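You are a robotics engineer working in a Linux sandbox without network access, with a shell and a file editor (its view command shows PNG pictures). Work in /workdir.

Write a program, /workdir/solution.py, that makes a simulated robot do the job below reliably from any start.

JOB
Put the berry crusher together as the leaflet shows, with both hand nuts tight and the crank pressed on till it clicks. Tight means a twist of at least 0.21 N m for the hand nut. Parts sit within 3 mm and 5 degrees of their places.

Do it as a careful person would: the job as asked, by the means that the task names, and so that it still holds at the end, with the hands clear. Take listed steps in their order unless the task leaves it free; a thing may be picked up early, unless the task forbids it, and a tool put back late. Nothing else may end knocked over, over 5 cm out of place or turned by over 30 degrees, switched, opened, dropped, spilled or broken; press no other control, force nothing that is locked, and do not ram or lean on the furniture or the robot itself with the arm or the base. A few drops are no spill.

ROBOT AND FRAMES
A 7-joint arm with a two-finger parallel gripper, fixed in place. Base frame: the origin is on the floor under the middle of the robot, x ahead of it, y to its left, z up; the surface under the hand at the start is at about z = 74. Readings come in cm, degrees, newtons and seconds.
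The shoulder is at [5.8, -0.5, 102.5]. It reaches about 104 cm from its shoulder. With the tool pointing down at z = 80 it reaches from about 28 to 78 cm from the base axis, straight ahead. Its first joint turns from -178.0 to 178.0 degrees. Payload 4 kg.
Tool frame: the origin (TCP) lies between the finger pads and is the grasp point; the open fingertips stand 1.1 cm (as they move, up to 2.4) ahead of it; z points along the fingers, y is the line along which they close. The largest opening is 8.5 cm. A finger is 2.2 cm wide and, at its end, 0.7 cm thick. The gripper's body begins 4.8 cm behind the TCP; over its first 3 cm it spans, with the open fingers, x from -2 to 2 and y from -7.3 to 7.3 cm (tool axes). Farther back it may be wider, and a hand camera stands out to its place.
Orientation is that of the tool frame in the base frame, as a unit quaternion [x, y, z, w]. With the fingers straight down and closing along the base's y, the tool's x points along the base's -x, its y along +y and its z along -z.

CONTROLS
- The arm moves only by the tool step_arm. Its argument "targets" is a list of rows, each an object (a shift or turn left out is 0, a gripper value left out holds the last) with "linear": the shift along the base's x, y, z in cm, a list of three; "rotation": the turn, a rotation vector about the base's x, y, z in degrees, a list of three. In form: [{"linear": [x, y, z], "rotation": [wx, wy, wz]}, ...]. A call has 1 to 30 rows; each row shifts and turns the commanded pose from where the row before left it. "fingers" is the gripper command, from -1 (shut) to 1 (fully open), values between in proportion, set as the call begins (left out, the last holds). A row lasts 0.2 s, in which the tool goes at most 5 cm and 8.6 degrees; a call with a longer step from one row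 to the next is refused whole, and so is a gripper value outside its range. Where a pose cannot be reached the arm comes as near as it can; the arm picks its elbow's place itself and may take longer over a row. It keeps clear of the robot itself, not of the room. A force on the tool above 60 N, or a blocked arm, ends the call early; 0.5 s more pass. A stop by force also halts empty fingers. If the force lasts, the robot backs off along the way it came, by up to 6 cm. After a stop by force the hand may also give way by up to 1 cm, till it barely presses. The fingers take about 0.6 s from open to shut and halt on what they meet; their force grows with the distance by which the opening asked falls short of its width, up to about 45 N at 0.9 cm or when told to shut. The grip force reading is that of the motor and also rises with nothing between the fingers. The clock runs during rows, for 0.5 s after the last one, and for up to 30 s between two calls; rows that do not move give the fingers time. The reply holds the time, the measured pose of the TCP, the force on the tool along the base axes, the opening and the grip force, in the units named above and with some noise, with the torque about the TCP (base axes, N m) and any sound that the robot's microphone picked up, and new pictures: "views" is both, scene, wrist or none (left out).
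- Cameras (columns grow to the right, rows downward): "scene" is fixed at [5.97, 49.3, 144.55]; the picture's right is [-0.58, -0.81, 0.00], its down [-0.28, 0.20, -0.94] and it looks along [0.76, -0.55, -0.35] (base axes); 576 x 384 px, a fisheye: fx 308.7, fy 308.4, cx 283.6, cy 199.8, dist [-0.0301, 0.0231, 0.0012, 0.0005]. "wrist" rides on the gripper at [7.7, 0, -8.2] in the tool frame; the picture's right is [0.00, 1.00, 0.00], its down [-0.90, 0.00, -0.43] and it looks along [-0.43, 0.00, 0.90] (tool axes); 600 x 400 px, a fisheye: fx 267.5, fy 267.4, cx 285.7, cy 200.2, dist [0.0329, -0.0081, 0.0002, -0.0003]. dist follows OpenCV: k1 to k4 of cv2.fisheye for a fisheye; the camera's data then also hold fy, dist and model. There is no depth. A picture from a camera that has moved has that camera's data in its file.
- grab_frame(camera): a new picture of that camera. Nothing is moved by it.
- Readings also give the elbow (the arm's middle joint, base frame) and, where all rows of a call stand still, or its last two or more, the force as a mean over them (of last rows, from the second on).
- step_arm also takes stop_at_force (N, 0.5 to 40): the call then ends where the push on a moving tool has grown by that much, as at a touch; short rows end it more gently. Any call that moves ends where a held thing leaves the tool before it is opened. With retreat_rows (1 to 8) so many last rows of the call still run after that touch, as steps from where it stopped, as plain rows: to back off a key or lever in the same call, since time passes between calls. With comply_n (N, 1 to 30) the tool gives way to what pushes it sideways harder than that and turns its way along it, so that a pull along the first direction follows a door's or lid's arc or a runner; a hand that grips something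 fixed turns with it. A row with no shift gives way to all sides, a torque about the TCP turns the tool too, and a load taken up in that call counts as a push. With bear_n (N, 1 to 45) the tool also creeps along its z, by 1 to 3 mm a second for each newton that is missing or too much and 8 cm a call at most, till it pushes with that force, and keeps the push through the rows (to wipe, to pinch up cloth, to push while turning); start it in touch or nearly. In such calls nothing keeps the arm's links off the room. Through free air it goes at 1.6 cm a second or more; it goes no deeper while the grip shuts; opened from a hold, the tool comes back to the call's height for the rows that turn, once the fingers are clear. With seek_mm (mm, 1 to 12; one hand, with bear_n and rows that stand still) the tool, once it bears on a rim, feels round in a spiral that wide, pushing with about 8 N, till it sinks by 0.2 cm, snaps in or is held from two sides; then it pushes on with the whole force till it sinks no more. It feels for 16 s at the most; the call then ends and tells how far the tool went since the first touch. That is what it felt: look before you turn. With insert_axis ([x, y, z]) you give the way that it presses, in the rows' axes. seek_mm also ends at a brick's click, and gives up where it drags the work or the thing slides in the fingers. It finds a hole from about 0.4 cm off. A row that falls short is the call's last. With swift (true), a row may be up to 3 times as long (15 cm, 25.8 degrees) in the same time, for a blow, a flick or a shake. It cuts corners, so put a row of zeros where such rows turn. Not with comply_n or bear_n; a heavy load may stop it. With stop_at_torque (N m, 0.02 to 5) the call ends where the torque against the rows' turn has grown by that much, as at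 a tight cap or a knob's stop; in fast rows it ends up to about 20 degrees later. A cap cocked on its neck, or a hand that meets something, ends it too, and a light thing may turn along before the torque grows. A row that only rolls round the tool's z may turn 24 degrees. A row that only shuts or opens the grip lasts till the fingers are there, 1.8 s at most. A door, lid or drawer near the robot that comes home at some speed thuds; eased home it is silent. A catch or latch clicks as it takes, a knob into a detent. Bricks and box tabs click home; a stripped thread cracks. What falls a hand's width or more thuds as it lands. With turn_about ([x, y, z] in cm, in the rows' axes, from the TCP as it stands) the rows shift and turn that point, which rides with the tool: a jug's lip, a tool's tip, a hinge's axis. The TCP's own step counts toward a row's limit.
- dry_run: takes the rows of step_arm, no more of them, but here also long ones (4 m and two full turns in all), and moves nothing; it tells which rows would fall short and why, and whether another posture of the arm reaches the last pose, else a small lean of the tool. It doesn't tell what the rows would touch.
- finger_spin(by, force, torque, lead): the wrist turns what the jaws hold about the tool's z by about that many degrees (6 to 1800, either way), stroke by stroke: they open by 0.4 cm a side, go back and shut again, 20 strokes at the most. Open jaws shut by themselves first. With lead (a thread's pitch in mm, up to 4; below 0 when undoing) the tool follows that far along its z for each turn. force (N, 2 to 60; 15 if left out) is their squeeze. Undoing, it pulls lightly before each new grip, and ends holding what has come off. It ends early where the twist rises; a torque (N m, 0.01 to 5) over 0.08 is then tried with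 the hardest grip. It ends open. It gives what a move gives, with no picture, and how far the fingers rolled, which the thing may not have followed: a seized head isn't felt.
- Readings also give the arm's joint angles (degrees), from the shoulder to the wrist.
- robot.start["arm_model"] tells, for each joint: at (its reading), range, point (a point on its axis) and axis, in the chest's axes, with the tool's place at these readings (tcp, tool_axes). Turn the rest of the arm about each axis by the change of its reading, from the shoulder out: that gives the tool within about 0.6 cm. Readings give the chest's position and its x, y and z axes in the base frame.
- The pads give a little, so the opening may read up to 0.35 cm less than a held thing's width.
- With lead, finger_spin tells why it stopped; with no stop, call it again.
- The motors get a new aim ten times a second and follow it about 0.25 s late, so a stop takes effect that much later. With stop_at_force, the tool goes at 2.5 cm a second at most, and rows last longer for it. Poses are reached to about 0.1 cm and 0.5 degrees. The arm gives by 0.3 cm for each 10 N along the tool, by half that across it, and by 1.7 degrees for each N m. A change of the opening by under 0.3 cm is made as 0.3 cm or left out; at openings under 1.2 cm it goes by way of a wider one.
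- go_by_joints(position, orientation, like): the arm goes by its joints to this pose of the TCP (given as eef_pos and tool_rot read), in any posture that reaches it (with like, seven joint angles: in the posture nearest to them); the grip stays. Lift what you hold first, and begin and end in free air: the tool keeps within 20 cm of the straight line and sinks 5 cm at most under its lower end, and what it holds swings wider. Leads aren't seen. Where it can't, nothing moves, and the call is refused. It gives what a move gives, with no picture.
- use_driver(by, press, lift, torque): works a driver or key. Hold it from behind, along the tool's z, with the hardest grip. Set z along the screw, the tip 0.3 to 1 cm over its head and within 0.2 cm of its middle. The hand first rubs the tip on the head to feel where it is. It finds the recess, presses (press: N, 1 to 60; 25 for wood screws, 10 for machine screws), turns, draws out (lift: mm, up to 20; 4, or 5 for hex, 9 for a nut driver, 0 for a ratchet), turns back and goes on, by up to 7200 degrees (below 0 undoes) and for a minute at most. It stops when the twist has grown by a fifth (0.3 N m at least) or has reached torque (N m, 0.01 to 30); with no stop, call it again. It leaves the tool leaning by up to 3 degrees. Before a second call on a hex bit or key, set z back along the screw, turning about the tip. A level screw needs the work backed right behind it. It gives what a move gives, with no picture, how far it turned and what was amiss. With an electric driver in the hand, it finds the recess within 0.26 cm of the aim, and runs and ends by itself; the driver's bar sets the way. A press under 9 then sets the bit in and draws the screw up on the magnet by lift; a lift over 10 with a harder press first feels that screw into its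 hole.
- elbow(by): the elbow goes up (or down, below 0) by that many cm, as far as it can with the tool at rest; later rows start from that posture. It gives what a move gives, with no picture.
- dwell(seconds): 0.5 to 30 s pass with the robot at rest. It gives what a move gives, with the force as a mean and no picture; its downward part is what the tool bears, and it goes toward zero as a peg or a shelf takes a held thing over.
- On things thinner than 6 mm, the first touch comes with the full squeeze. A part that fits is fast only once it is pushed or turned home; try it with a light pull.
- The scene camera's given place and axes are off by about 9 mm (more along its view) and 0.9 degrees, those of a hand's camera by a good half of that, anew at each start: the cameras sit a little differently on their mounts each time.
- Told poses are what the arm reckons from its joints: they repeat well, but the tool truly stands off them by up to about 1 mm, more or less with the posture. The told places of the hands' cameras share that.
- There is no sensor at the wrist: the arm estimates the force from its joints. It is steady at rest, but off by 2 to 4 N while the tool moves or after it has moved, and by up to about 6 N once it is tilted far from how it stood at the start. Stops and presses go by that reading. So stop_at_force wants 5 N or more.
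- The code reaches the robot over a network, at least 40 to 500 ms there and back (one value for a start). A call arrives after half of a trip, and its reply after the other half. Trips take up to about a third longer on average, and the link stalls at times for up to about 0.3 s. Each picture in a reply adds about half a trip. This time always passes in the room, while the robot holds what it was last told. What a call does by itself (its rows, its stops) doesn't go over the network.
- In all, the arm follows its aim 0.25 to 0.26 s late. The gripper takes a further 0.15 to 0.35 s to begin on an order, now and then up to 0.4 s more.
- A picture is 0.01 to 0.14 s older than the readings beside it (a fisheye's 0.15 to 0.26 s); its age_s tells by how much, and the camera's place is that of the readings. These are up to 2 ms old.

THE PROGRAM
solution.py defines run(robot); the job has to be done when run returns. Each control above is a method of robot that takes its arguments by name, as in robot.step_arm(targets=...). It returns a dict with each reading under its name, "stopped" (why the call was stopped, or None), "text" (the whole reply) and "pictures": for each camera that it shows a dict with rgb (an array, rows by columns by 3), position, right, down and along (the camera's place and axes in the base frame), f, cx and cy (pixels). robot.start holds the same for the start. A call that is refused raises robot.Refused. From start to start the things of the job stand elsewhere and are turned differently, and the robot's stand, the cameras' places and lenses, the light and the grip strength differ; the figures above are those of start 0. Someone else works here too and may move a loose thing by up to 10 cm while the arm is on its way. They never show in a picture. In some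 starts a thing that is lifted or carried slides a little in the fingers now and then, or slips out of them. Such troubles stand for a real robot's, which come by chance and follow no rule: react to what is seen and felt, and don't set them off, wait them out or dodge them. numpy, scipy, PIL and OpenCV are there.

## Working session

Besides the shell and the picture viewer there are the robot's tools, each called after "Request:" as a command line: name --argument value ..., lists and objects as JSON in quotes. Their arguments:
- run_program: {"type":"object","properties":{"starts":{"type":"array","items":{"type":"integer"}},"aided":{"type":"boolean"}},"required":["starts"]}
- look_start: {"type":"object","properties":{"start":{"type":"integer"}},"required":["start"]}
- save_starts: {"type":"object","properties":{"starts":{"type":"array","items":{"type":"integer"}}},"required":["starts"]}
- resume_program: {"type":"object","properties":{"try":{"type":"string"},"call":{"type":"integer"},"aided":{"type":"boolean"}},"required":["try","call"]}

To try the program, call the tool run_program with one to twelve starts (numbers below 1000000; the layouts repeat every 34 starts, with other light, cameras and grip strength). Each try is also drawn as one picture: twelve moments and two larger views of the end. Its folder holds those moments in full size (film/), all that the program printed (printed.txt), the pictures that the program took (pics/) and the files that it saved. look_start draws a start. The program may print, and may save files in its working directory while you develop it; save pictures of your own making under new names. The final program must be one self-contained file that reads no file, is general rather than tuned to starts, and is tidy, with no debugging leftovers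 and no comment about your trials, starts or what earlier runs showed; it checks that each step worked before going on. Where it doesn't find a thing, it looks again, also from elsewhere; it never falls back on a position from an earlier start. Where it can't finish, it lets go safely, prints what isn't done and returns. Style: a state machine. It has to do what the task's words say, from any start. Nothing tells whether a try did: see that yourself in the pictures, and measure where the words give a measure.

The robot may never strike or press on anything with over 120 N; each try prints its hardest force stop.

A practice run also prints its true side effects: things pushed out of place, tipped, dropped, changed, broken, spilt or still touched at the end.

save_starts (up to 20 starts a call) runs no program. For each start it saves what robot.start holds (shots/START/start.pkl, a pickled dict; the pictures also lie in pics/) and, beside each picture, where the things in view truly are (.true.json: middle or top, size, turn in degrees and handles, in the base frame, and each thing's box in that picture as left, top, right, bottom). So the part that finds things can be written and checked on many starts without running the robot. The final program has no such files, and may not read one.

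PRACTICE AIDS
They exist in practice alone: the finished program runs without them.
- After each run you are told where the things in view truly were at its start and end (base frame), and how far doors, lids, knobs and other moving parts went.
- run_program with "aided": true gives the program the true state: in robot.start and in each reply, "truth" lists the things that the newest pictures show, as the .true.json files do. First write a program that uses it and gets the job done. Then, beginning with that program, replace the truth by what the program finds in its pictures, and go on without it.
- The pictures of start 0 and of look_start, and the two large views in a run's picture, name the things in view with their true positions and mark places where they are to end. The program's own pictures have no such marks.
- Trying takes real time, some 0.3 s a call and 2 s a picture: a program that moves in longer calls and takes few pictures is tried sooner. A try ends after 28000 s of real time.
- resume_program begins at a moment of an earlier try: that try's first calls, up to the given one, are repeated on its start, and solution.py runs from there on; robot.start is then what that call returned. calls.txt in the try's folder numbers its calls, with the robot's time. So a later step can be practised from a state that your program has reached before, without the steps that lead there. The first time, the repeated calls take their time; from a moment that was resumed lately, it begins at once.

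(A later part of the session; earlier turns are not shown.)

```bash
cd /workdir && cat src/g_task.py | head -420
```

```text
# --------------------------------------------------------- the state machine

class GiveUp(Exception):
    """The job can't be finished."""


class Assembly:
    """Each state is a method that gives the next state."""
    TRAVEL, NUT_TORQUE = 22.0, 0.35
    TURNS = (-55, 0, 55)
    CALIBRATION_VIEWS = ((-100, 10), (-40, -15), (15, 8), (100, 10), (60, -20))
    SURVEY_VIEWS = ((6, -14), (4, -38), (-16, -40), (-18, 0), (-16, 30), (4, 34), (6, 12))

    def __init__(self, robot):
        self.arm = Arm(robot)
        self.kinematics, self.rig = self.arm.kinematics, self.arm.rig
        self.scene = Scene(self.kinematics.shoulder)
        self.planner = Planner(self.kinematics, self.scene)
        self.views = [View(self.rig, robot.start['pictures']['wrist'], self.arm.width)]
        self.to_do = list(STEPS)
        self.plan = self.lost = self.trouble = None
        self.in_hand = self.frame_here = None
        self.felt_home, self.tries = False, collections.Counter()

    def run(self):
        state = self.find_frame
        while state:
            try:
                state = state()
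            except Dropped:
                state = self.dropped
            except (Blocked, self.arm.robot.Refused):
                state = self.back_off
            except GiveUp as why:
                state = self.finish if self.trouble or not self.arm.held_width else self.set_aside
                self.trouble = self.trouble or str(why)

    # ---- helpers

    @property
    def step(self):
        return self.to_do[0]

    @property
    def thing(self):
        return self.plan.thing

    @property
    def table_z(self):
        return self.rig.table_z

    def count(self, what, limit):
        """Count an attempt at something within the present step."""
        self.tries[len(self.to_do), what] += 1
        if self.tries[len(self.to_do), what] > limit:
            raise GiveUp(f'{what} did not work in {limit} tries')
        return self.tries[len(self.to_do), what]

    def strictness(self, at_first):
        """How good a fit is asked for: less, when new searches keep ending in the same doubt."""
        return max(at_first - 0.06 * max(0, self.tries[len(self.to_do), 'keeping a part in sight'] - 1), at_first - 0.2)

    def is_entered(self, thing):
        """Whether a part stands in the mouth of the present step's place, or deeper."""
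        place = self.scene.frame.pose @ self.step.place
        return thing.pose is not None and apart(thing.pose, place)[0] < self.step.entry + 1

    def travel(self, T, height=None, **options):
        """Go to a pose over the top of everything, and take a picture there."""
        fitted_top = max([apply(t.pose, t.model.vertices)[:, 2].max() for t in self.scene.things if t.fitted] + [0])
        height = max(self.table_z + self.TRAVEL, fitted_top + 8.5) if height is None else height
        self.arm.raise_elbow()
        return self.arm.move(*self.kinematics.route(self.arm.aim, T, height), look=True, **options)

    def aimed_at(self, point, heading, pitch, distance):
        """The tool's pose at which the camera looks at a point from that far."""
        turned = pointing_down((0, 0, 0), heading, pitch)
        camera = turned @ self.rig.camera
        return self.kinematics.leaned_to_reach(pose(point - camera[:3, 2] * distance - camera[:3, 3], turned[:3, :3]))

    def look_over(self, point, heading, height=31.0):
        """A picture from high above a point, or from as near to that as the arm comes."""
        radius = np.clip(self.kinematics.radius(point), 34, 62)
        position = self.kinematics.shoulder + rot(Z * self.kinematics.azimuth(point)) @ X * radius
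        T = pointing_down([*position[:2], self.table_z + height], heading, -14)
        return self.travel(self.kinematics.leaned_to_reach(T))

    def aside(self, tool, thing):
        """Between the fingers a board is seen edge-on, so it is looked at from a little toward the frame's middle."""
        across = unit(tool[:3, 1] * [1, 1, 0])
        side = np.sign(across @ (self.scene.frame.pose - tool)[:3, 3]) * (thing.name == 'board')
        return self.kinematics.leaned_to_reach(backed(tool, -side * across, 5.5))

    def green_spot(self, view):
        patches = [p for p, _ in colour_patches(view, 'green', self.table_z + 6, 20)
                   if 25 < self.kinematics.radius(p) < 85]
        if not patches:
            return None
        points = view.on_level(np.argwhere(view.colours['green'] > 0.5)[:, ::-1], self.table_z + 6)
        points = points[np.linalg.norm(points - patches[0], axis=1) < 22]
        return np.r_[np.percentile(points, [3, 97], axis=0).mean(axis=0)[:2], self.table_z]

    # ---- getting to know the table

    def find_frame(self):
        attempt = self.count('finding the frame', 7)
        spot = self.green_spot(self.views[-1])
        if spot is None:
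            spot = self.kinematics.shoulder + rot(Z * 40 * (attempt // 2) * (-1) ** attempt) @ X * 52
        azimuth = self.kinematics.azimuth(spot)
        position = self.kinematics.shoulder + rot(Z * azimuth) @ X * np.clip(self.kinematics.radius(spot) - 6, 38, 52)
        T = pointing_down([*position[:2], self.table_z + 32], azimuth, -12)
        self.arm.call('go_by_joints', position=T[:3, 3].tolist(), like=self.kinematics.joints(T).tolist(),
                      orientation=Rotation.from_matrix(T[:3, :3]).as_quat().tolist())
        view = self.arm.look()
        self.views.append(view)
        spot = self.green_spot(view)
        if spot is None:
            return self.find_frame
        self.rig.table_colour = view.table
        find_pads(self.views)
        frame = self.scene.frame
        starts = [pose(spot, azimuth + yaw) for yaw in range(-60, 61, 3)]
        T = search([view], frame.model, starts, level_grid(4, 0.4))[0][1]
        T = refine([view], frame.model, T, (2, 2, 1, 0.1, 0.1, 10), reaches=(6, 5, 4, 3, 2))
        if agreement([view], frame.model, T)[0] < 0.65:
            return self.find_frame
        frame.pose, self.views = T, [view]
        return self.calibrate_camera

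    def calibrate_camera(self):
        frame = self.scene.frame
        for heading, pitch in self.CALIBRATION_VIEWS:
            T = self.aimed_at(apply(frame.pose, (0, 0, 11.5)), yaw_of(frame.pose) + heading, pitch, 22.5)
            self.views.append(self.travel(T, height=0))
        frame.pose = calibrate(self.views, frame.model, frame.pose)
        self.rig.table_z = frame.pose[2, 3]
        return self.survey if agreement(self.views, frame.model, frame.pose)[0] > 0.65 else self.find_frame

    def sweep(self, turn):
        """Pictures of the whole table."""
        frame = self.scene.frame.pose
        return [self.look_over(apply(frame, (x, y, 0)), yaw_of(frame) + turn) for x, y in self.SURVEY_VIEWS]

    def survey(self):
        """Find everything on the table; while something is missing, look again with the hand turned."""
        scene, attempt = self.scene, self.count('surveying the table', 6)
        self.views += self.sweep(self.TURNS[attempt % 3])
        scene.take_stock(self.views)
        return self.survey if scene.missing() and attempt < 3 else self.choose

    def look_for(self):
        """Search for a lost thing round where it was last seen, then all over the table."""
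        thing, scene = self.lost, self.scene
        attempt = self.count(f'finding the {thing.name}', 9)
        near, turn = thing.last_seen if attempt % 4 else None, self.TURNS[attempt % 3]
        if near is None:
            views = self.sweep(turn)
        else:
            views = [self.look_over(near, self.kinematics.azimuth(near) + turn + side, self.TRAVEL + 3)
                     for side in (-60, 60)]
        if thing.home and scene.find_at_home(views, thing, near):
            return self.choose
        if not scene.find(views, thing, near, fallen=True):
            return self.look_for
        return self.examine

    def close_look(self, thing, turn):
        """A free pose from which the camera sees a part from near and from that side; or None."""
        poses = (self.aimed_at(thing.middle, self.kinematics.azimuth(thing.middle) + turn, 8, distance)
                 for distance in (17, 19, 22, 26, 30) if distance > 2.2 * thing.model.radius)
        return next((T for T in poses if self.planner.can_visit(T, self.arm.width)), None)

    def examine(self):
        """Look at a found part from near and from three open sides, to tell how it lies."""
        thing = self.lost
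        poses = {turn: T for turn in range(-140, 141, 20) if (T := self.close_look(thing, turn)) is not None}
        sight = {turn: self.scene.in_sight((T @ self.rig.camera)[:3, 3], thing) for turn, T in poses.items()}
        turns = max(itertools.combinations(poses, 3), default=tuple(poses),
                    key=lambda c: sum(sight[turn] - abs(turn) / 2000 for turn in c) + min(*np.diff(c), 100) / 120)
        views = [self.travel(poses[turn]) for turn in turns]
        return self.choose if not views or self.scene.settle(views, thing) else self.look_for

    # ---- taking a part

    def choose(self):
        if self.trouble or not self.to_do:
            return self.finish
        self.count(f'fitting the {self.step.name}', 12)
        loose = [t for t in self.scene.named(self.step.name) if not t.fitted]
        loose = [t for t in loose if self.is_entered(t)] or loose
        plans = [self.planner.plan(t, self.step) for t in loose if t.pose is not None]
        self.plan = min(plans, key=lambda p: p[0], default=(0, None))[1]
        if self.plan:
            return self.inspect
        attempt = self.count(f'finding a grasp of the {self.step.name}', 6)
        thing = min(loose, key=lambda t: t.pose is not None)
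        if attempt % 2 and thing.pose is not None:
            self.plan = self.planner.clearing(thing)
        return self.inspect if self.plan else self.lose(thing)

    def lose(self, thing):
        self.count('keeping a part in sight', 9)
        self.scene.forget(thing)
        self.lost = thing
        return self.look_for

    def inspect(self):
        """Look at the part from above and from near, since it or a neighbour may have been moved."""
        arm, scene, thing = self.arm, self.scene, self.thing
        for from_above in (True, False):
            pick, before = self.plan.pick, thing.pose
            near = backed(pick, pick[:3, 2], 6)
            if from_above:
                above = pose([*near[:2, 3], max(near[2, 3], self.table_z + self.TRAVEL)], near[:3, :3])
                above = self.kinematics.leaned_to_reach(above)
                view = self.travel(self.aside(above, thing), opening=self.plan.grip.opening)
                moved = [t for t in scene.loose() if t is not thing and scene.seems_gone(view, t)
                         and np.linalg.norm(t.middle - thing.middle) < t.model.radius + 18]
                for other in moved:
                    scene.find_again([view], other, other.middle)
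                if moved and not self.planner.can_pick(thing, self.plan.grip, pick):
                    return self.choose
            else:
                view = arm.move(above, near, look=True)
            if not scene.confirm([view], thing, self.strictness(0.68)) and (
                    scene.seems_gone(view, thing) if from_above else scene.in_sight(view.camera[:3, 3], thing) > 0.3):
                return self.lose(thing)
            self.plan = self.plan._replace(pick=thing.pose @ inv(before) @ pick)
        return self.grasp

    def grasp(self):
        arm, plan, thing = self.arm, self.plan, self.thing
        arm.move(backed(plan.pick, plan.pick[:3, 2], 3.5), pace=1.0)
        arm.follow([plan.pick], pace=0.5, stop_at_force=10)
        if apart(arm.tool, plan.pick)[0] > 0.3:
            return self.withdraw
        view = arm.look(opening=0)
        if not -0.45 < arm.width - plan.grip.width < (0.25 if plan.final else 0.7):
            return self.withdraw
        T = view.tool @ plan.in_hand
        T[2, 3] = thing.pose[2, 3]
        others = self.scene.others(thing)
        T = refine([view], thing.model, T, (0.15, 0.15, 0.005, 0.15, 0.15, 0.3), others)
        if plan.final and agreement([view], thing.model, T, others)[0] < self.strictness(0.6):
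            return self.withdraw
        way_in = -Z if thing.holder else arm.aim[:3, 2]
        self.in_hand, arm.held_width, thing.holder = inv(view.tool) @ T, arm.width, None
        if plan.final and self.is_entered(thing):
            return self.insert
        arm.move(backed(arm.aim, way_in, 4), pace=1.0)
        return self.carry

    def withdraw(self):
        """The grasp went wrong: leave the part and look for it anew."""
        self.arm.open(self.plan.grip.opening)
        self.arm.move(backed(self.arm.tool, self.arm.tool[:3, 2], 6), pace=1.3)
        return self.lose(self.thing)

    def measure_hold(self, view):
        """Follow a slide of the part: between the pads it most likely sinks, but may shift and turn in their plane."""
        model, held, across = self.thing.model, view.tool @ self.in_hand, view.tool[:3, 1]
        down = unit(across * across[2] - Z)
        axes = np.array([np.cross(across, down), across, down]).T

        def fit(T, spread, doubt):
            T = refine([view], model, T, spread, axes=axes)
            return agreement([view], model, T)[0] - doubt, T

        sinking, sliding = (0.01, 0.01, 0.3, 0.1, 0.1, 0.1), (0.3, 0.02, 0.3, 0.2, 5, 0.2)
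        options = [(agreement([view], model, held)[0], held), fit(held, sliding, 0.18)]
        options += [fit(backed(held, down, -sunk), sinking, 0.08) for sunk in (0, 0.3, 0.6, 0.9)]
        if best_of(options)[0] < 0.62:
            starts = [view.tool @ pose(turn=rot(Y * angle)) @ self.in_hand for angle in range(-45, 46, 3)]
            shifts = level_grid(2.0, 0.1)[:, [0, 2, 1]] @ axes.T
            options += [fit(T, sliding, 0.25) for _, T in search([view], model, starts, shifts)[:4]]
        self.in_hand = inv(view.tool) @ best_of(options)[1]

    def dropped(self):
        self.thing.pose = self.arm.tool @ self.in_hand
        if self.plan.final and self.is_entered(self.thing):
            return self.release
        self.arm.open(FULL_OPENING / 2)
        return self.finish if self.trouble else self.lose(self.thing)

    def back_off(self):
        """A move went wrong: rise, and take up the step anew."""
        self.count('moving freely', 4)
        self.arm.follow([backed(self.arm.tool, -Z, 4)], pace=1.0, stop_at_force=25)
        if self.arm.held_width:
            return self.carry
        return self.find_frame if self.scene.cells is None else self.choose

    # ---- fitting it

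    @property
    def way(self):
        return self.scene.frame.pose[:3, :3] @ self.step.way if self.plan.final else -Z

    def tool_at(self, distance):
        """The tool's pose at which the part is that far before its place."""
        goal = self.frame_here @ inv(self.scene.frame.pose) @ self.plan.goal
        return backed(goal @ inv(self.in_hand), self.way, distance)

    def left_to_go(self):
        return (self.tool_at(0) - self.arm.tool)[:3, 3] @ self.way

    def tool_at_mouth(self):
        return self.tool_at(self.step.entry + 0.45 if self.plan.final else 1.2)

    def tool_hovering(self):
        return backed(self.tool_at_mouth(), -Z, 1.3 if self.way[2] < -0.5 else 3.0)

    def carry(self):
        self.frame_here = self.scene.frame.pose
        self.travel(self.tool_hovering())
        return self.align

    def align(self):
        """Measure the part in the hand and the frame under it, and bring the part to the mouth of its place."""
        frame, view, before = self.scene.frame, self.arm.view, self.in_hand
        self.measure_hold(view)
        slid = apart(before, self.in_hand)
        if slid[1] > 4 and not self.plan.final:
            return self.set_aside
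        if not self.plan.final:
            self.arm.move(self.tool_at_mouth(), pace=0.6)
            return self.set_down
        if (slid > (0.2, 2)).any() \
                and not self.planner.can_fit(self.thing, self.step, self.plan.grip, self.in_hand, self.plan.goal):
            return self.set_aside
        if (slid > (0.5, 4)).any():
            self.count('holding the part still', 8)
            self.arm.move(self.tool_hovering(), pace=0.6, look=True)
            return self.align
        others = [(t.model, t.pose) for t in self.scene.things if t.fitted]
        self.frame_here = refine([view], frame.model, frame.pose, (0.1, 0.1, 0.03, 0.001, 0.001, 0.2),
                                 others + [(self.thing.model, view.tool @ self.in_hand)])
        self.arm.move(self.tool_at_mouth(), pace=0.6)
        return self.insert

    def insert(self):
        """Push the part in: a nut as far as its thread, the crank as far as its catch."""
        arm, step = self.arm, self.step
        goal, enough, slack, force = {'nut': (0.3, 0.95, 0, 6), 'crank': (0.5, 1.2, 0, 16)}.get(
            step.name, (step.short or -0.35, step.short + 0.2, 0.4, 16))
        for attempt, pace in enumerate((0.3 if slack else 0.15, 0.12, 0.15)):
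            if attempt == 2:
                arm.feel_in(self.way)
            arm.follow([backed(arm.aim, self.way, goal - self.left_to_go()) if attempt == 2 else self.tool_at(goal)],
                       pace=pace, stop_at_force=force)
            if attempt == 2 and apart(arm.tool, self.tool_at(0))[1] > 5:
                break
            if self.left_to_go() < enough + slack * (attempt > 0):
                return {'nut': self.tighten, 'crank': self.press}.get(step.name, self.release)
        return self.unjam

    def unjam(self):
        """Draw the part back to measure anew; every other time, grasp it anew too."""
        out = backed(self.arm.tool, self.way, self.step.entry + 0.45 - self.left_to_go())
        self.arm.move(out, self.tool_hovering(), pace=0.6, look=True)
        return self.align if self.count(f'getting the {self.step.name} in', 6) % 2 else self.set_aside

    def set_aside(self):
        """Carry the part to a free spot; one from a holder goes back there if it still lies well in the hand."""
        thing, plan = self.thing, self.plan
        self.count(f'setting the {thing.name} down', 8)
        back = thing.home and plan.final and apart(plan.in_hand, self.in_hand)[1] < 10
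        spot = None if back else self.planner.resting_place(thing, plan.grip, self.in_hand)
        self.plan = plan._replace(goal=thing.pose if spot is None else spot, final=False)
        return self.carry

    def set_down(self):
        self.arm.follow([self.tool_at(-0.3)], pace=0.2, stop_at_force=7)
        return self.release

    def tighten(self):
        """Spin the nut down its stud until the twist has risen."""
        arm = self.arm
        self.count('tightening the nut', 9)
        arm.held_width = None
        reply = arm.call('finger_spin', by=720, force=15, torque=self.NUT_TORQUE, lead=1.25)
        if arm.width < self.plan.grip.width:
            return self.release
        if 'torque asked' in (reply['stopped'] or ''):
            self.felt_home = self.left_to_go() < 0.55
            return self.release if self.felt_home else self.unscrew
        stud = (self.frame_here @ self.step.place)[:2, 3]
        arm.move(pose([*stud, max(arm.tool[2, 3], self.tool_at(0)[2, 3])], arm.aim[:3, :3]), pace=0.2)
        return self.tighten

    def unscrew(self):
        """The nut has bound before its seat: take it off again."""
        self.arm.call('finger_spin', by=-1800, force=30, lead=-1.25)
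        self.arm.held_width = self.plan.grip.width
        self.arm.look(opening=0)
        return self.unjam

    def press(self):
        """Press the crank on until it clicks."""
        arm = self.arm
        arm.heard, start = '', backed(arm.aim, self.way, -self.left_to_go())
        for overshoot in (1.2, 2.2, 3.2):
            arm.follow([backed(start, self.way, -overshoot)], pace=0.15, stop_at_force=40)
            self.felt_home = 'snap' in arm.heard or 'click' in arm.heard
            if self.felt_home:
                arm.move(arm.tool, pace=0.4)
                return self.release
        return self.unjam

    def release(self):
        arm = self.arm
        self.thing.pose = self.plan.goal
        arm.open(min(FULL_OPENING, max(arm.width, self.plan.grip.width + Planner.RELEASE)))
        arm.move(backed(arm.tool, arm.tool[:3, 2], 5), pace=1.3, look=True)
        if self.plan.final and self.thing.name == 'board':
            self.travel(self.aside(backed(arm.tool, -Z, 3), self.thing), height=0)
        return self.verify if self.plan.final else self.choose

    def seat_fits(self, view):
```

```bash
cd /workdir && sed -n 420,470p src/g_task.py; cat src/e_scene.py
```

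```text
    def seat_fits(self, view):
        """The part as fitted in its place, and at the likeliest spot short of it: two (quality, pose) pairs."""
        thing, fits = self.thing, []
        others = self.scene.others(thing, near=thing.middle, within=5)
        turns = range(-36, 36, 9) if thing.name == 'nut' else [0]
        for proud in np.r_[0, np.arange(0.6, self.step.entry + 0.5, 0.3)]:
            starts = [backed(self.plan.goal @ pose(turn=turn), self.way, proud) for turn in turns]
            T = search([view], thing.model, starts, level_grid(0.1, 0.05), others)[0][1]
            T = refine([view], thing.model, T, (0.05, 0.05, 0.02, 0.5, 0.5, 2), others)
            fits.append((quality([view], thing.model, T, others), T))
        return fits[0], best_of(fits[1:])

    def verify(self):
        """See that the part sits in its place. If it stands proud it is pushed again, if it is gone it is sought."""
        thing, view = self.thing, self.arm.view
        felt_right, self.felt_home = self.felt_home or thing.name not in ('nut', 'crank'), False
        for turn in (None, -50, 50):
            if turn:
                view = self.look_over(thing.middle, self.kinematics.azimuth(thing.middle) + turn, self.TRAVEL + 3)
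            seated, proud = self.seat_fits(view)
            if felt_right and (seated[0] > max(0.55, proud[0] - 0.08) or thing.name == 'crank'):
                thing.fitted = True
                self.to_do.pop(0)
                return self.choose
        fit, thing.pose = best_of([seated, proud])
        if fit < FAIR_FIT:
            return self.lose(thing)
        self.count(f'pushing the {thing.name} home', 3)
        self.plan = self.plan._replace(pick=thing.pose @ inv(self.plan.in_hand))
        return self.inspect

    def finish(self):
        with contextlib.suppress(Blocked, Dropped, self.arm.robot.Refused):
            self.arm.open(max(self.arm.width, min(FULL_OPENING, self.arm.width + 1)))
            clear = self.arm.tool
            clear[2, 3] = max(clear[2, 3], self.table_z + 32)
            self.arm.move(*self.kinematics.route(self.arm.aim, self.kinematics.leaned_to_reach(clear), 0))
        if self.to_do:
            print(f'Stopped: {self.trouble}. Not fitted:', ', '.join(step.name for step in self.to_do))
        else:
            print('The berry crusher is put together.')


def run(robot):
    Assembly(robot).run()
# ------------------------------------------------------- things on the table

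FAINT_FIT, FAIR_FIT, GOOD_FIT = 0.33, 0.5, 0.72

# The directions of a part that can point up when it rests on the table, each with the number of regrasps
# that it takes to get it upright from there.
SIDES = {'bearing': ((Z, 0), (X, 1), (Y, 1), (-Z, 2)), 'keeper': ((Z, 0), (Y, 1), (X, 2), (-Z, 2)),
         'nut': ((Z, 0), ((0.97, 0, 0.24), 1), (-Z, 2)), 'board': ((Z, 0), (Y, 1), (X, 2)), 'crank': ()}

# The axis about which a part looks the same after each turn of so many degrees, apart from the upright one.
SYMMETRIES = {'board': (X, 180), 'idle roller': (Y, 3), 'drive roller': (Y, 3)}

Stance = collections.namedtuple('Stance', 'pose turns')


def lying(model, up):
    """The pose of a model that lies on the table with that direction of its own pointing up."""
    R = Rotation.align_vectors([Z], [up])[0].as_matrix()
    return pose(-R @ model.centre * [1, 1, 0] - Z * (model.vertices @ R[2]).min(), R)


class Thing:
    """A part or holder: its model, the colour and height that give it away, and its pose once found."""

    def __init__(self, name, model, colour, height, period=360):
        self.name, self.model, self.colour, self.height, self.period = name, model, colour, height, period
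        self.pose, self.last_seen, self.false_trails, self.fitted = None, None, [], False
        self.holder, self.home, self.in_holder = None, None, None
        self.sides = [Stance(lying(model, up), turns) for up, turns in SIDES.get(name, [(Z, 0)])]
        self.stances = [Stance(side.pose @ pose(turn=spin), side.turns) for side in self.sides
                        for spin in range(0, 360, period if abs(side.pose[2, 2]) < 0.9 else 360)]

    def held_by(self, holder, T):
        self.holder, self.home, self.in_holder = holder, holder, T
        return self

    @property
    def middle(self):
        return apply(self.pose, self.model.centre)

    @property
    def turns(self):
        """How many regrasps it takes to get it upright."""
        return max(self.stances, key=lambda s: s.pose[2, :3] @ self.pose[2, :3]).turns if self.stances else 0

    def levelled(self, T, table_z):
        """The most upright of the poses that look like this one, set square on the table if it is nearly so."""
        centre, (axis, step) = self.model.centre, SYMMETRIES.get(self.name, (Z, 360))
        T = max((turned_about(T, rot(T[:3, :3] @ axis * angle), centre) for angle in range(0, 360, step)),
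                key=lambda twin: twin[2, 2])
        for stance in self.stances:
            up, rise = T[:3, :3] @ stance.pose[2, :3], apply(T, centre)[2] - table_z - apply(stance.pose, centre)[2]
            if up[2] > math.cos(math.radians(5)) and rise < 0.3:
                return backed(turned_about(T, Rotation.align_vectors([Z], [up])[0].as_matrix(), centre), Z, rise)
        return T


class Scene:
    """Everything that stands on the table, and the search for it in the pictures."""
    CELL, REACH = 0.5, 90.0

    def __init__(self, shoulder):
        self.shoulder = shoulder
        self.frame = Thing('frame', frame_model(), 'green', 6)
        self.leaflet = Thing('leaflet', leaflet_model(), 'white', 0)
        cradle = Thing('cradle', cradle_model(), 'wood', 1.5)
        rest = Thing('crank rest', rest_model(), 'red', 8.8)
        stand = Thing('board stand', stand_model(), 'wood', 2.4, 180)
        bearing, board, keeper, nut = bearing_model(), board_model(), keeper_model(), nut_model()
        self.things = [
            self.frame, self.leaflet, Thing('hopper', hopper_model(), 'red', 3.6, 180), cradle, rest, stand,
            Thing('idle roller', roller_model('black', 8.15), 'black', 3, 180).held_by(cradle, pose((-3.8, 0, 3.2))),
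            Thing('drive roller', roller_model('steel', 10.15), 'steel', 3).held_by(cradle, pose((3.8, 0, 3.2))),
            Thing('crank', crank_model(), 'red', 1.3).held_by(rest, pose((0, 0, 8.3))),
            *(Thing('board', board, 'white', 0.4, 180).held_by(stand, pose((s * 2.21, 0, 0.8))) for s in SIGNS),
            *(Thing('bearing', bearing, 'brass', 1.8, 180) for _ in range(4)),
            *(Thing('nut', nut, 'black', 2.4, 72) for _ in range(2)),
            *(Thing('keeper', keeper, 'steel', 1.6, 180) for _ in range(2))]
        self.parts = [t for t in self.things if t not in (self.frame, self.leaflet, cradle, rest, stand)]
        self.cells = self.bare = self.top = self.explained = None
        self.sights = weakref.WeakKeyDictionary()

    def named(self, name):
        return [t for t in self.things if t.name == name]

    def members(self, holder):
        return [t for t in self.things if t.holder is holder]

    def missing(self):
        return [t for t in self.things[2:] if t.pose is None and t.holder is None]

    def loose(self):
        """What stands on the table by itself, and could be moved by someone."""
        return [t for t in self.things[2:] if t.pose is not None and t.holder is None and not t.fitted]

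    def others(self, *but, near=None, within=30.0):
        """(model, pose) of all that is found, but for the things named."""
        return [(t.model, t.pose) for t in self.things if t.pose is not None and t not in but
                and (near is None or np.linalg.norm(t.middle - near) < within + t.model.radius)]

    def put(self, thing, T):
        thing.pose = T
        for member in self.members(thing):
            member.pose = None if T is None else T @ member.in_holder

    def whole_model(self, thing):
        """The thing with all that it holds."""
        members = [(m.model, m.in_holder) for m in self.members(thing)]
        return group_model((thing.model, np.eye(4)), *members) if members else thing.model

    def open_cells(self, view, others):
        """The cells of the table's grid that a view shows."""
        points = self.cells.reshape(-1, 3) + Z
        known = self.sights.setdefault(view, {})
        if not known:
            index = np.flatnonzero(np.linalg.norm(points - view.camera[:3, 3], axis=1) < 60)
            known['all'] = index[view.shows(points[index])]
        index, hidden = known['all'], np.zeros(len(known['all']), bool)
        for model, T in others:
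            if T.tobytes() not in known:
                known[T.tobytes()] = model.hides(apply(inv(T), points[index]), apply(inv(T), view.camera[:3, 3]), 0.3)
            hidden |= known[T.tobytes()]
        return index[~hidden]

    def heat(self, views, colour, height, others):
        """A map of the table: how much each spot, at that height, shows the colour in all views of it."""
        points = self.cells.reshape(-1, 3) + height * Z
        total, weight = np.zeros(len(points)), np.full(len(points), 0.05)
        for view in views:
            index = self.open_cells(view, others)
            if len(index):
                nearness = (30 / np.linalg.norm(points[index] - view.camera[:3, 3], axis=1)) ** 3
                total[index] += nearness * sample(view.colours[colour], view.project(points[index]))
                weight[index] += nearness
        return (total / weight).reshape(self.cells.shape[:2]).astype(np.float32)

    def map_table(self, views):
        """Lay a grid round the frame, and mark where it shows bare table."""
        ticks = [np.arange(-half, half, self.CELL) for half in (45, 70)]
        local = np.stack([*np.meshgrid(*ticks, indexing='ij'), np.zeros((len(ticks[0]), len(ticks[1])))], axis=-1)
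        self.cells = apply(self.frame.pose, local)
        self.bare = self.heat(views, 'table', 0, [(self.frame.model, self.frame.pose)])
        clear = cv2.morphologyEx((self.bare > 0.6).astype(np.uint8), cv2.MORPH_OPEN, np.ones((5, 5)))
        _, labels, stats, _ = cv2.connectedComponentsWithStats(clear)
        rows, columns = np.nonzero(labels == 1 + stats[1:, cv2.CC_STAT_AREA].argmax())
        self.top = np.zeros(self.bare.shape, bool)
        self.top[rows.min() + 3:rows.max() - 2, columns.min() + 6:columns.max() - 3] = True
        self.top &= np.linalg.norm((self.cells - self.shoulder)[..., :2], axis=2) < self.REACH

    def on_map(self, image, points):
        local = apply(inv(self.frame.pose), points)[..., :2] - apply(inv(self.frame.pose), self.cells[0, 0])[:2]
        cell = np.clip(np.rint(local / self.CELL).astype(int), 0, np.array(image.shape) - 1)
        return image[cell[..., 0], cell[..., 1]]

    def covered(self, things, margin=0.0):
        """A map of the table: where these things stand."""
        mask, origin = np.zeros(self.bare.shape, np.uint8), apply(inv(self.frame.pose), self.cells[0, 0])
        for thing in things:
            if thing.pose is not None:
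                corners = (apply(inv(self.frame.pose) @ thing.pose, thing.model.vertices) - origin) / self.CELL
                cv2.fillConvexPoly(mask, cv2.convexHull(np.rint(corners[:, 1::-1]).astype(np.int32)), 1)
        return cv2.distanceTransform(1 - mask, cv2.DIST_L2, 5) * self.CELL <= margin

    def room(self, but, clear_of=None):
        """A map of the table: how far each spot is from anything else, known or unknown."""
        free = self.explained & ~self.covered(t for t in self.things if t is not but)
        if clear_of:
            free &= ~self.covered([clear_of], 3)
        return cv2.distanceTransform(free.astype(np.uint8), cv2.DIST_L2, 5) * self.CELL

    def take_stock(self, views):
        """Find what is still missing, and mark where the table holds nothing else."""
        self.map_table(views)
        self.find_leaflet(views)
        for thing in self.missing():
            self.find(views, thing)
        self.explained = self.top & ((self.bare > 0.4) | self.covered(self.things, 4))

    def find_leaflet(self, views):
        """Its foot is the one long straight edge with bare table in front and at both ends."""
        along = np.linspace(-19.5, 19.5, 27)
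        front = [(x, y, 0) for x in (-0.5, -2) for y in along]
        ends = [(x, s * y, 0) for x in (0.5, 1.5) for y in (22, 23.5) for s in SIGNS]
        sheet = [(x, y, 0) for x in (0.5, 2) for y in along]
        shifts = (level_grid(16, 0.5) + 22 * X) @ self.frame.pose[:3, :3].T
        best = (-np.inf, None)
        for yaw in range(-40, 41, 2):
            T = self.frame.pose @ pose(turn=yaw)
            score = sum(w * self.on_map(self.bare, apply(T, p) + shifts[:, None]).mean(axis=1)
                        for w, p in ((1, front), (0.5, ends), (-1.5, sheet)))
            best = best_of([best, (score.max(), nudged(T, np.r_[shifts[score.argmax()], 0, 0, 0]))])
        if best[0] > 0.5:
            self.leaflet.pose = refine(views, self.leaflet.model, best[1], ON_TABLE, self.others(self.leaflet))
            local = apply(inv(self.leaflet.pose), self.cells)
            self.top &= (local[..., 0] < -1.5) | (np.abs(local[..., 1]) > 23)

    def spots(self, views, thing, model, others, near=None):
        """The likeliest places of a thing, going by its colour."""
        size = max(3, round(0.9 * min(np.ptp(model.vertices[:, :2], axis=0)) / self.CELL) | 1)
        heat = self.heat(views, thing.colour, thing.height, others) * self.top
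        if near is not None:
            heat *= np.linalg.norm((self.cells - near)[..., :2], axis=2) < 15
        heat, found = smeared(heat, size) - smeared(heat, 3 * size), []
        while len(found) < 8 and heat.max() > max(0.03, 0.15 * found[0][1] if found else 0):
            found.append((self.cells[np.unravel_index(heat.argmax(), heat.shape)], heat.max()))
            heat[np.linalg.norm(self.cells - found[-1][0], axis=2) < max(2.5, 0.8 * model.radius)] = 0
        return [spot for spot, _ in found]

    @staticmethod
    def best_views(views, probe, others):
        """The three views that show these points best."""
        merit = [v.shows(probe, others).mean() ** 2 / np.linalg.norm(v.camera[:3, 3] - probe[0]) for v in views]
        return [views[k] for k in np.argsort(merit)[::-1][:3]]

    @staticmethod
    def overlap(model, T, others):
        """The greatest share of a model that lies inside one of the others."""
        inner = apply(T, model.face_points - 0.12 * model.face_normals)
        return max([other.contains(apply(inv(at), inner)).mean() for other, at in others], default=0.0)

    def match(self, views, thing, model, side, spot, most_overlap=0.1):
        """The best fit of a thing's model that rests on one of its sides near a spot: (quality from 0 to 1, pose)."""
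        others = self.others(thing, *self.members(thing), near=spot, within=15)
        views = self.best_views(views, spot + apply(side.pose, model.probe), others)
        fine = min(1.0, np.linalg.norm(views[0].camera[:3, 3] - spot) / 30)
        span = np.linalg.norm(np.ptp(apply(side.pose, model.vertices)[:, :2], axis=0)) / 2
        circle = thing.period if abs(side.pose[2, 2]) > 0.9 else 360
        starts = [pose(spot, yaw) @ side.pose for yaw in np.arange(0, circle, fine * min(15, math.degrees(0.7 / span)))]
        rough = search(views[:1], model, starts, level_grid(0.8 + 0.3 * span, fine * (0.25 + 0.02 * span)), others)
        best = (0.0, None)
        for _, T in search(views, model, [T for _, T in rough[:8]], level_grid(0.6, fine * 0.2), others)[:3]:
            T = refine(views, model, T, ON_TABLE, others)
            if self.overlap(model, T, others) < most_overlap:
                best = best_of([best, (quality(views, model, T, others) - 0.02 * side.turns, T)])
        return best

    def match_freely(self, views, part, guesses):
        """The best fit of a part in any attitude, since it may lie on or against something: (quality, pose)."""
        model, others = part.model, self.others(part, near=part.middle, within=15)
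        views = self.best_views(views, apply(part.pose, model.probe), others)
        sight = unit(views[0].camera[:3, 3] - part.middle)
        starts = [pose(part.middle - R @ model.centre, R) for R in Rotation.random(700, 0).as_matrix()]
        rough = search(views[:1], model, starts, level_grid(0.8 + 0.2 * model.radius, 0.2), others)
        fits = [T for _, T in rough[:30]] + guesses
        for angle, depth, keep in ((12, 2.0, 12), (8, 0.8, 6), (4, 0.4, 4)):
            shifts = np.vstack([level_grid(angle / 30, angle / 60) + sight * d for d in np.linspace(-depth, depth, 13)])
            turns = [rot(axis * angle) for axis in (0 * X, X, Y, Z, -X, -Y, -Z)]
            tried = [search(views, model, [turned_about(T, R, model.centre) for R in turns], shifts, others)[0]
                     for T in fits]
            fits = [T for _, T in sorted(tried, key=lambda fit: -fit[0])[:keep]]
        fits = [refine(views, model, T, FREE, others, reaches=(6, 5, 4, 3, 2, 2)) for T in fits]
        floor = self.frame.pose[2, 3] - 0.3
        return best_of([(0.0, None)] + [
            (quality(views, model, T, others), T) for T in fits
            if apply(T, model.vertices)[:, 2].min() > floor and self.overlap(model, T, others) < 0.1])

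    def find(self, views, thing, near=None, fallen=False):
        """Search the views for one thing; a part that has fallen may lie on any side, or not quite level."""
        model, best = self.whole_model(thing), (FAINT_FIT if fallen else FAIR_FIT, None)
        for spot in self.spots(views, thing, model, self.others(thing, *self.members(thing)), near):
            doubt = 0.15 * sum(np.linalg.norm((spot - trail)[:2]) < model.radius + 1 for trail in thing.false_trails)
            for side in thing.sides if fallen else thing.sides[:1]:
                fit, T = self.match(views, thing, model, side, spot, 0.35 if fallen else 0.1)
                best = best_of([best, (fit - doubt, T)])
            if best[0] > GOOD_FIT:
                break
        self.put(thing, best[1])
        return best[1] is not None

    def settle(self, views, part):
        """Tell from close views how a part lies. Gives False if nothing fits."""
        spot = np.r_[part.middle[:2], self.frame.pose[2, 3]]
        level = [self.match(views, part, part.model, side, spot) for side in part.sides]
        fit, T = best_of([*level, self.match_freely(views, part, [part.pose] + [T for fit, T in level if fit > 0])])
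        if fit < FAIR_FIT:
            part.false_trails.append(spot)
        part.pose = None if fit < FAIR_FIT else part.levelled(T, spot[2])
        return part.pose is not None

    def confirm(self, views, thing, enough):
        """Fit a thing anew near its known pose. Gives False if the views don't show it there well enough."""
        others = self.others(thing, near=thing.middle, within=10)
        T = refine(views, thing.model, thing.pose, ON_TABLE, others, reaches=(3, 2, 2))
        options = [(quality(views, thing.model, T, others, enough_seen=0.3), T)]
        doubt = 0.6 * (1 - options[0][0]) if options[0][0] > enough else 0.07
        starts = [turned_about(thing.pose, rot(Z * yaw), thing.model.centre) for yaw in range(-9, 10, 3)]
        for _, T in search(views, thing.model, starts, level_grid(2, 0.1), others)[:3]:
            T = refine(views, thing.model, T, ON_TABLE, others)
            options.append((quality(views, thing.model, T, others) - doubt, T))
        fit, T = best_of(options)
        if fit > enough:
            thing.pose = T
        return fit > enough

    def in_sight(self, eye, thing):
        """The share of a thing that nothing else on the table hides from there."""
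        points = apply(thing.pose, thing.model.probe)
        hidden = [model.hides(apply(inv(T), points), apply(inv(T), eye))
                  for model, T in self.others(thing, near=thing.middle, within=15)]
        return 1 - np.any(hidden, axis=0).mean()

    def seems_gone(self, view, thing):
        """Whether a view shows a thing's place well, and the thing isn't there."""
        others = self.others(thing, near=thing.middle, within=10)
        edges, colour, share = agreement([view], thing.model, thing.pose, others)
        return share > 0.8 and edges < 0.3 and colour < 0.3

    def find_again(self, views, thing, near=None):
        """Follow a thing to where it has been moved, if the views show that."""
        known = thing.pose
        if not self.find(views, thing, near):
            self.put(thing, known)

    def find_at_home(self, views, part, near):
        """Search for a part in its holder."""
        part.holder = part.home
        self.find_again(views, part.home, near)
        if part.pose is None or not self.confirm(views, part, (FAIR_FIT + GOOD_FIT) / 2):
            part.holder = part.pose = None
        return part.pose is not None

    def forget(self, thing):
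        if thing.pose is not None:
            thing.last_seen = thing.middle
        self.put(thing, None)
```

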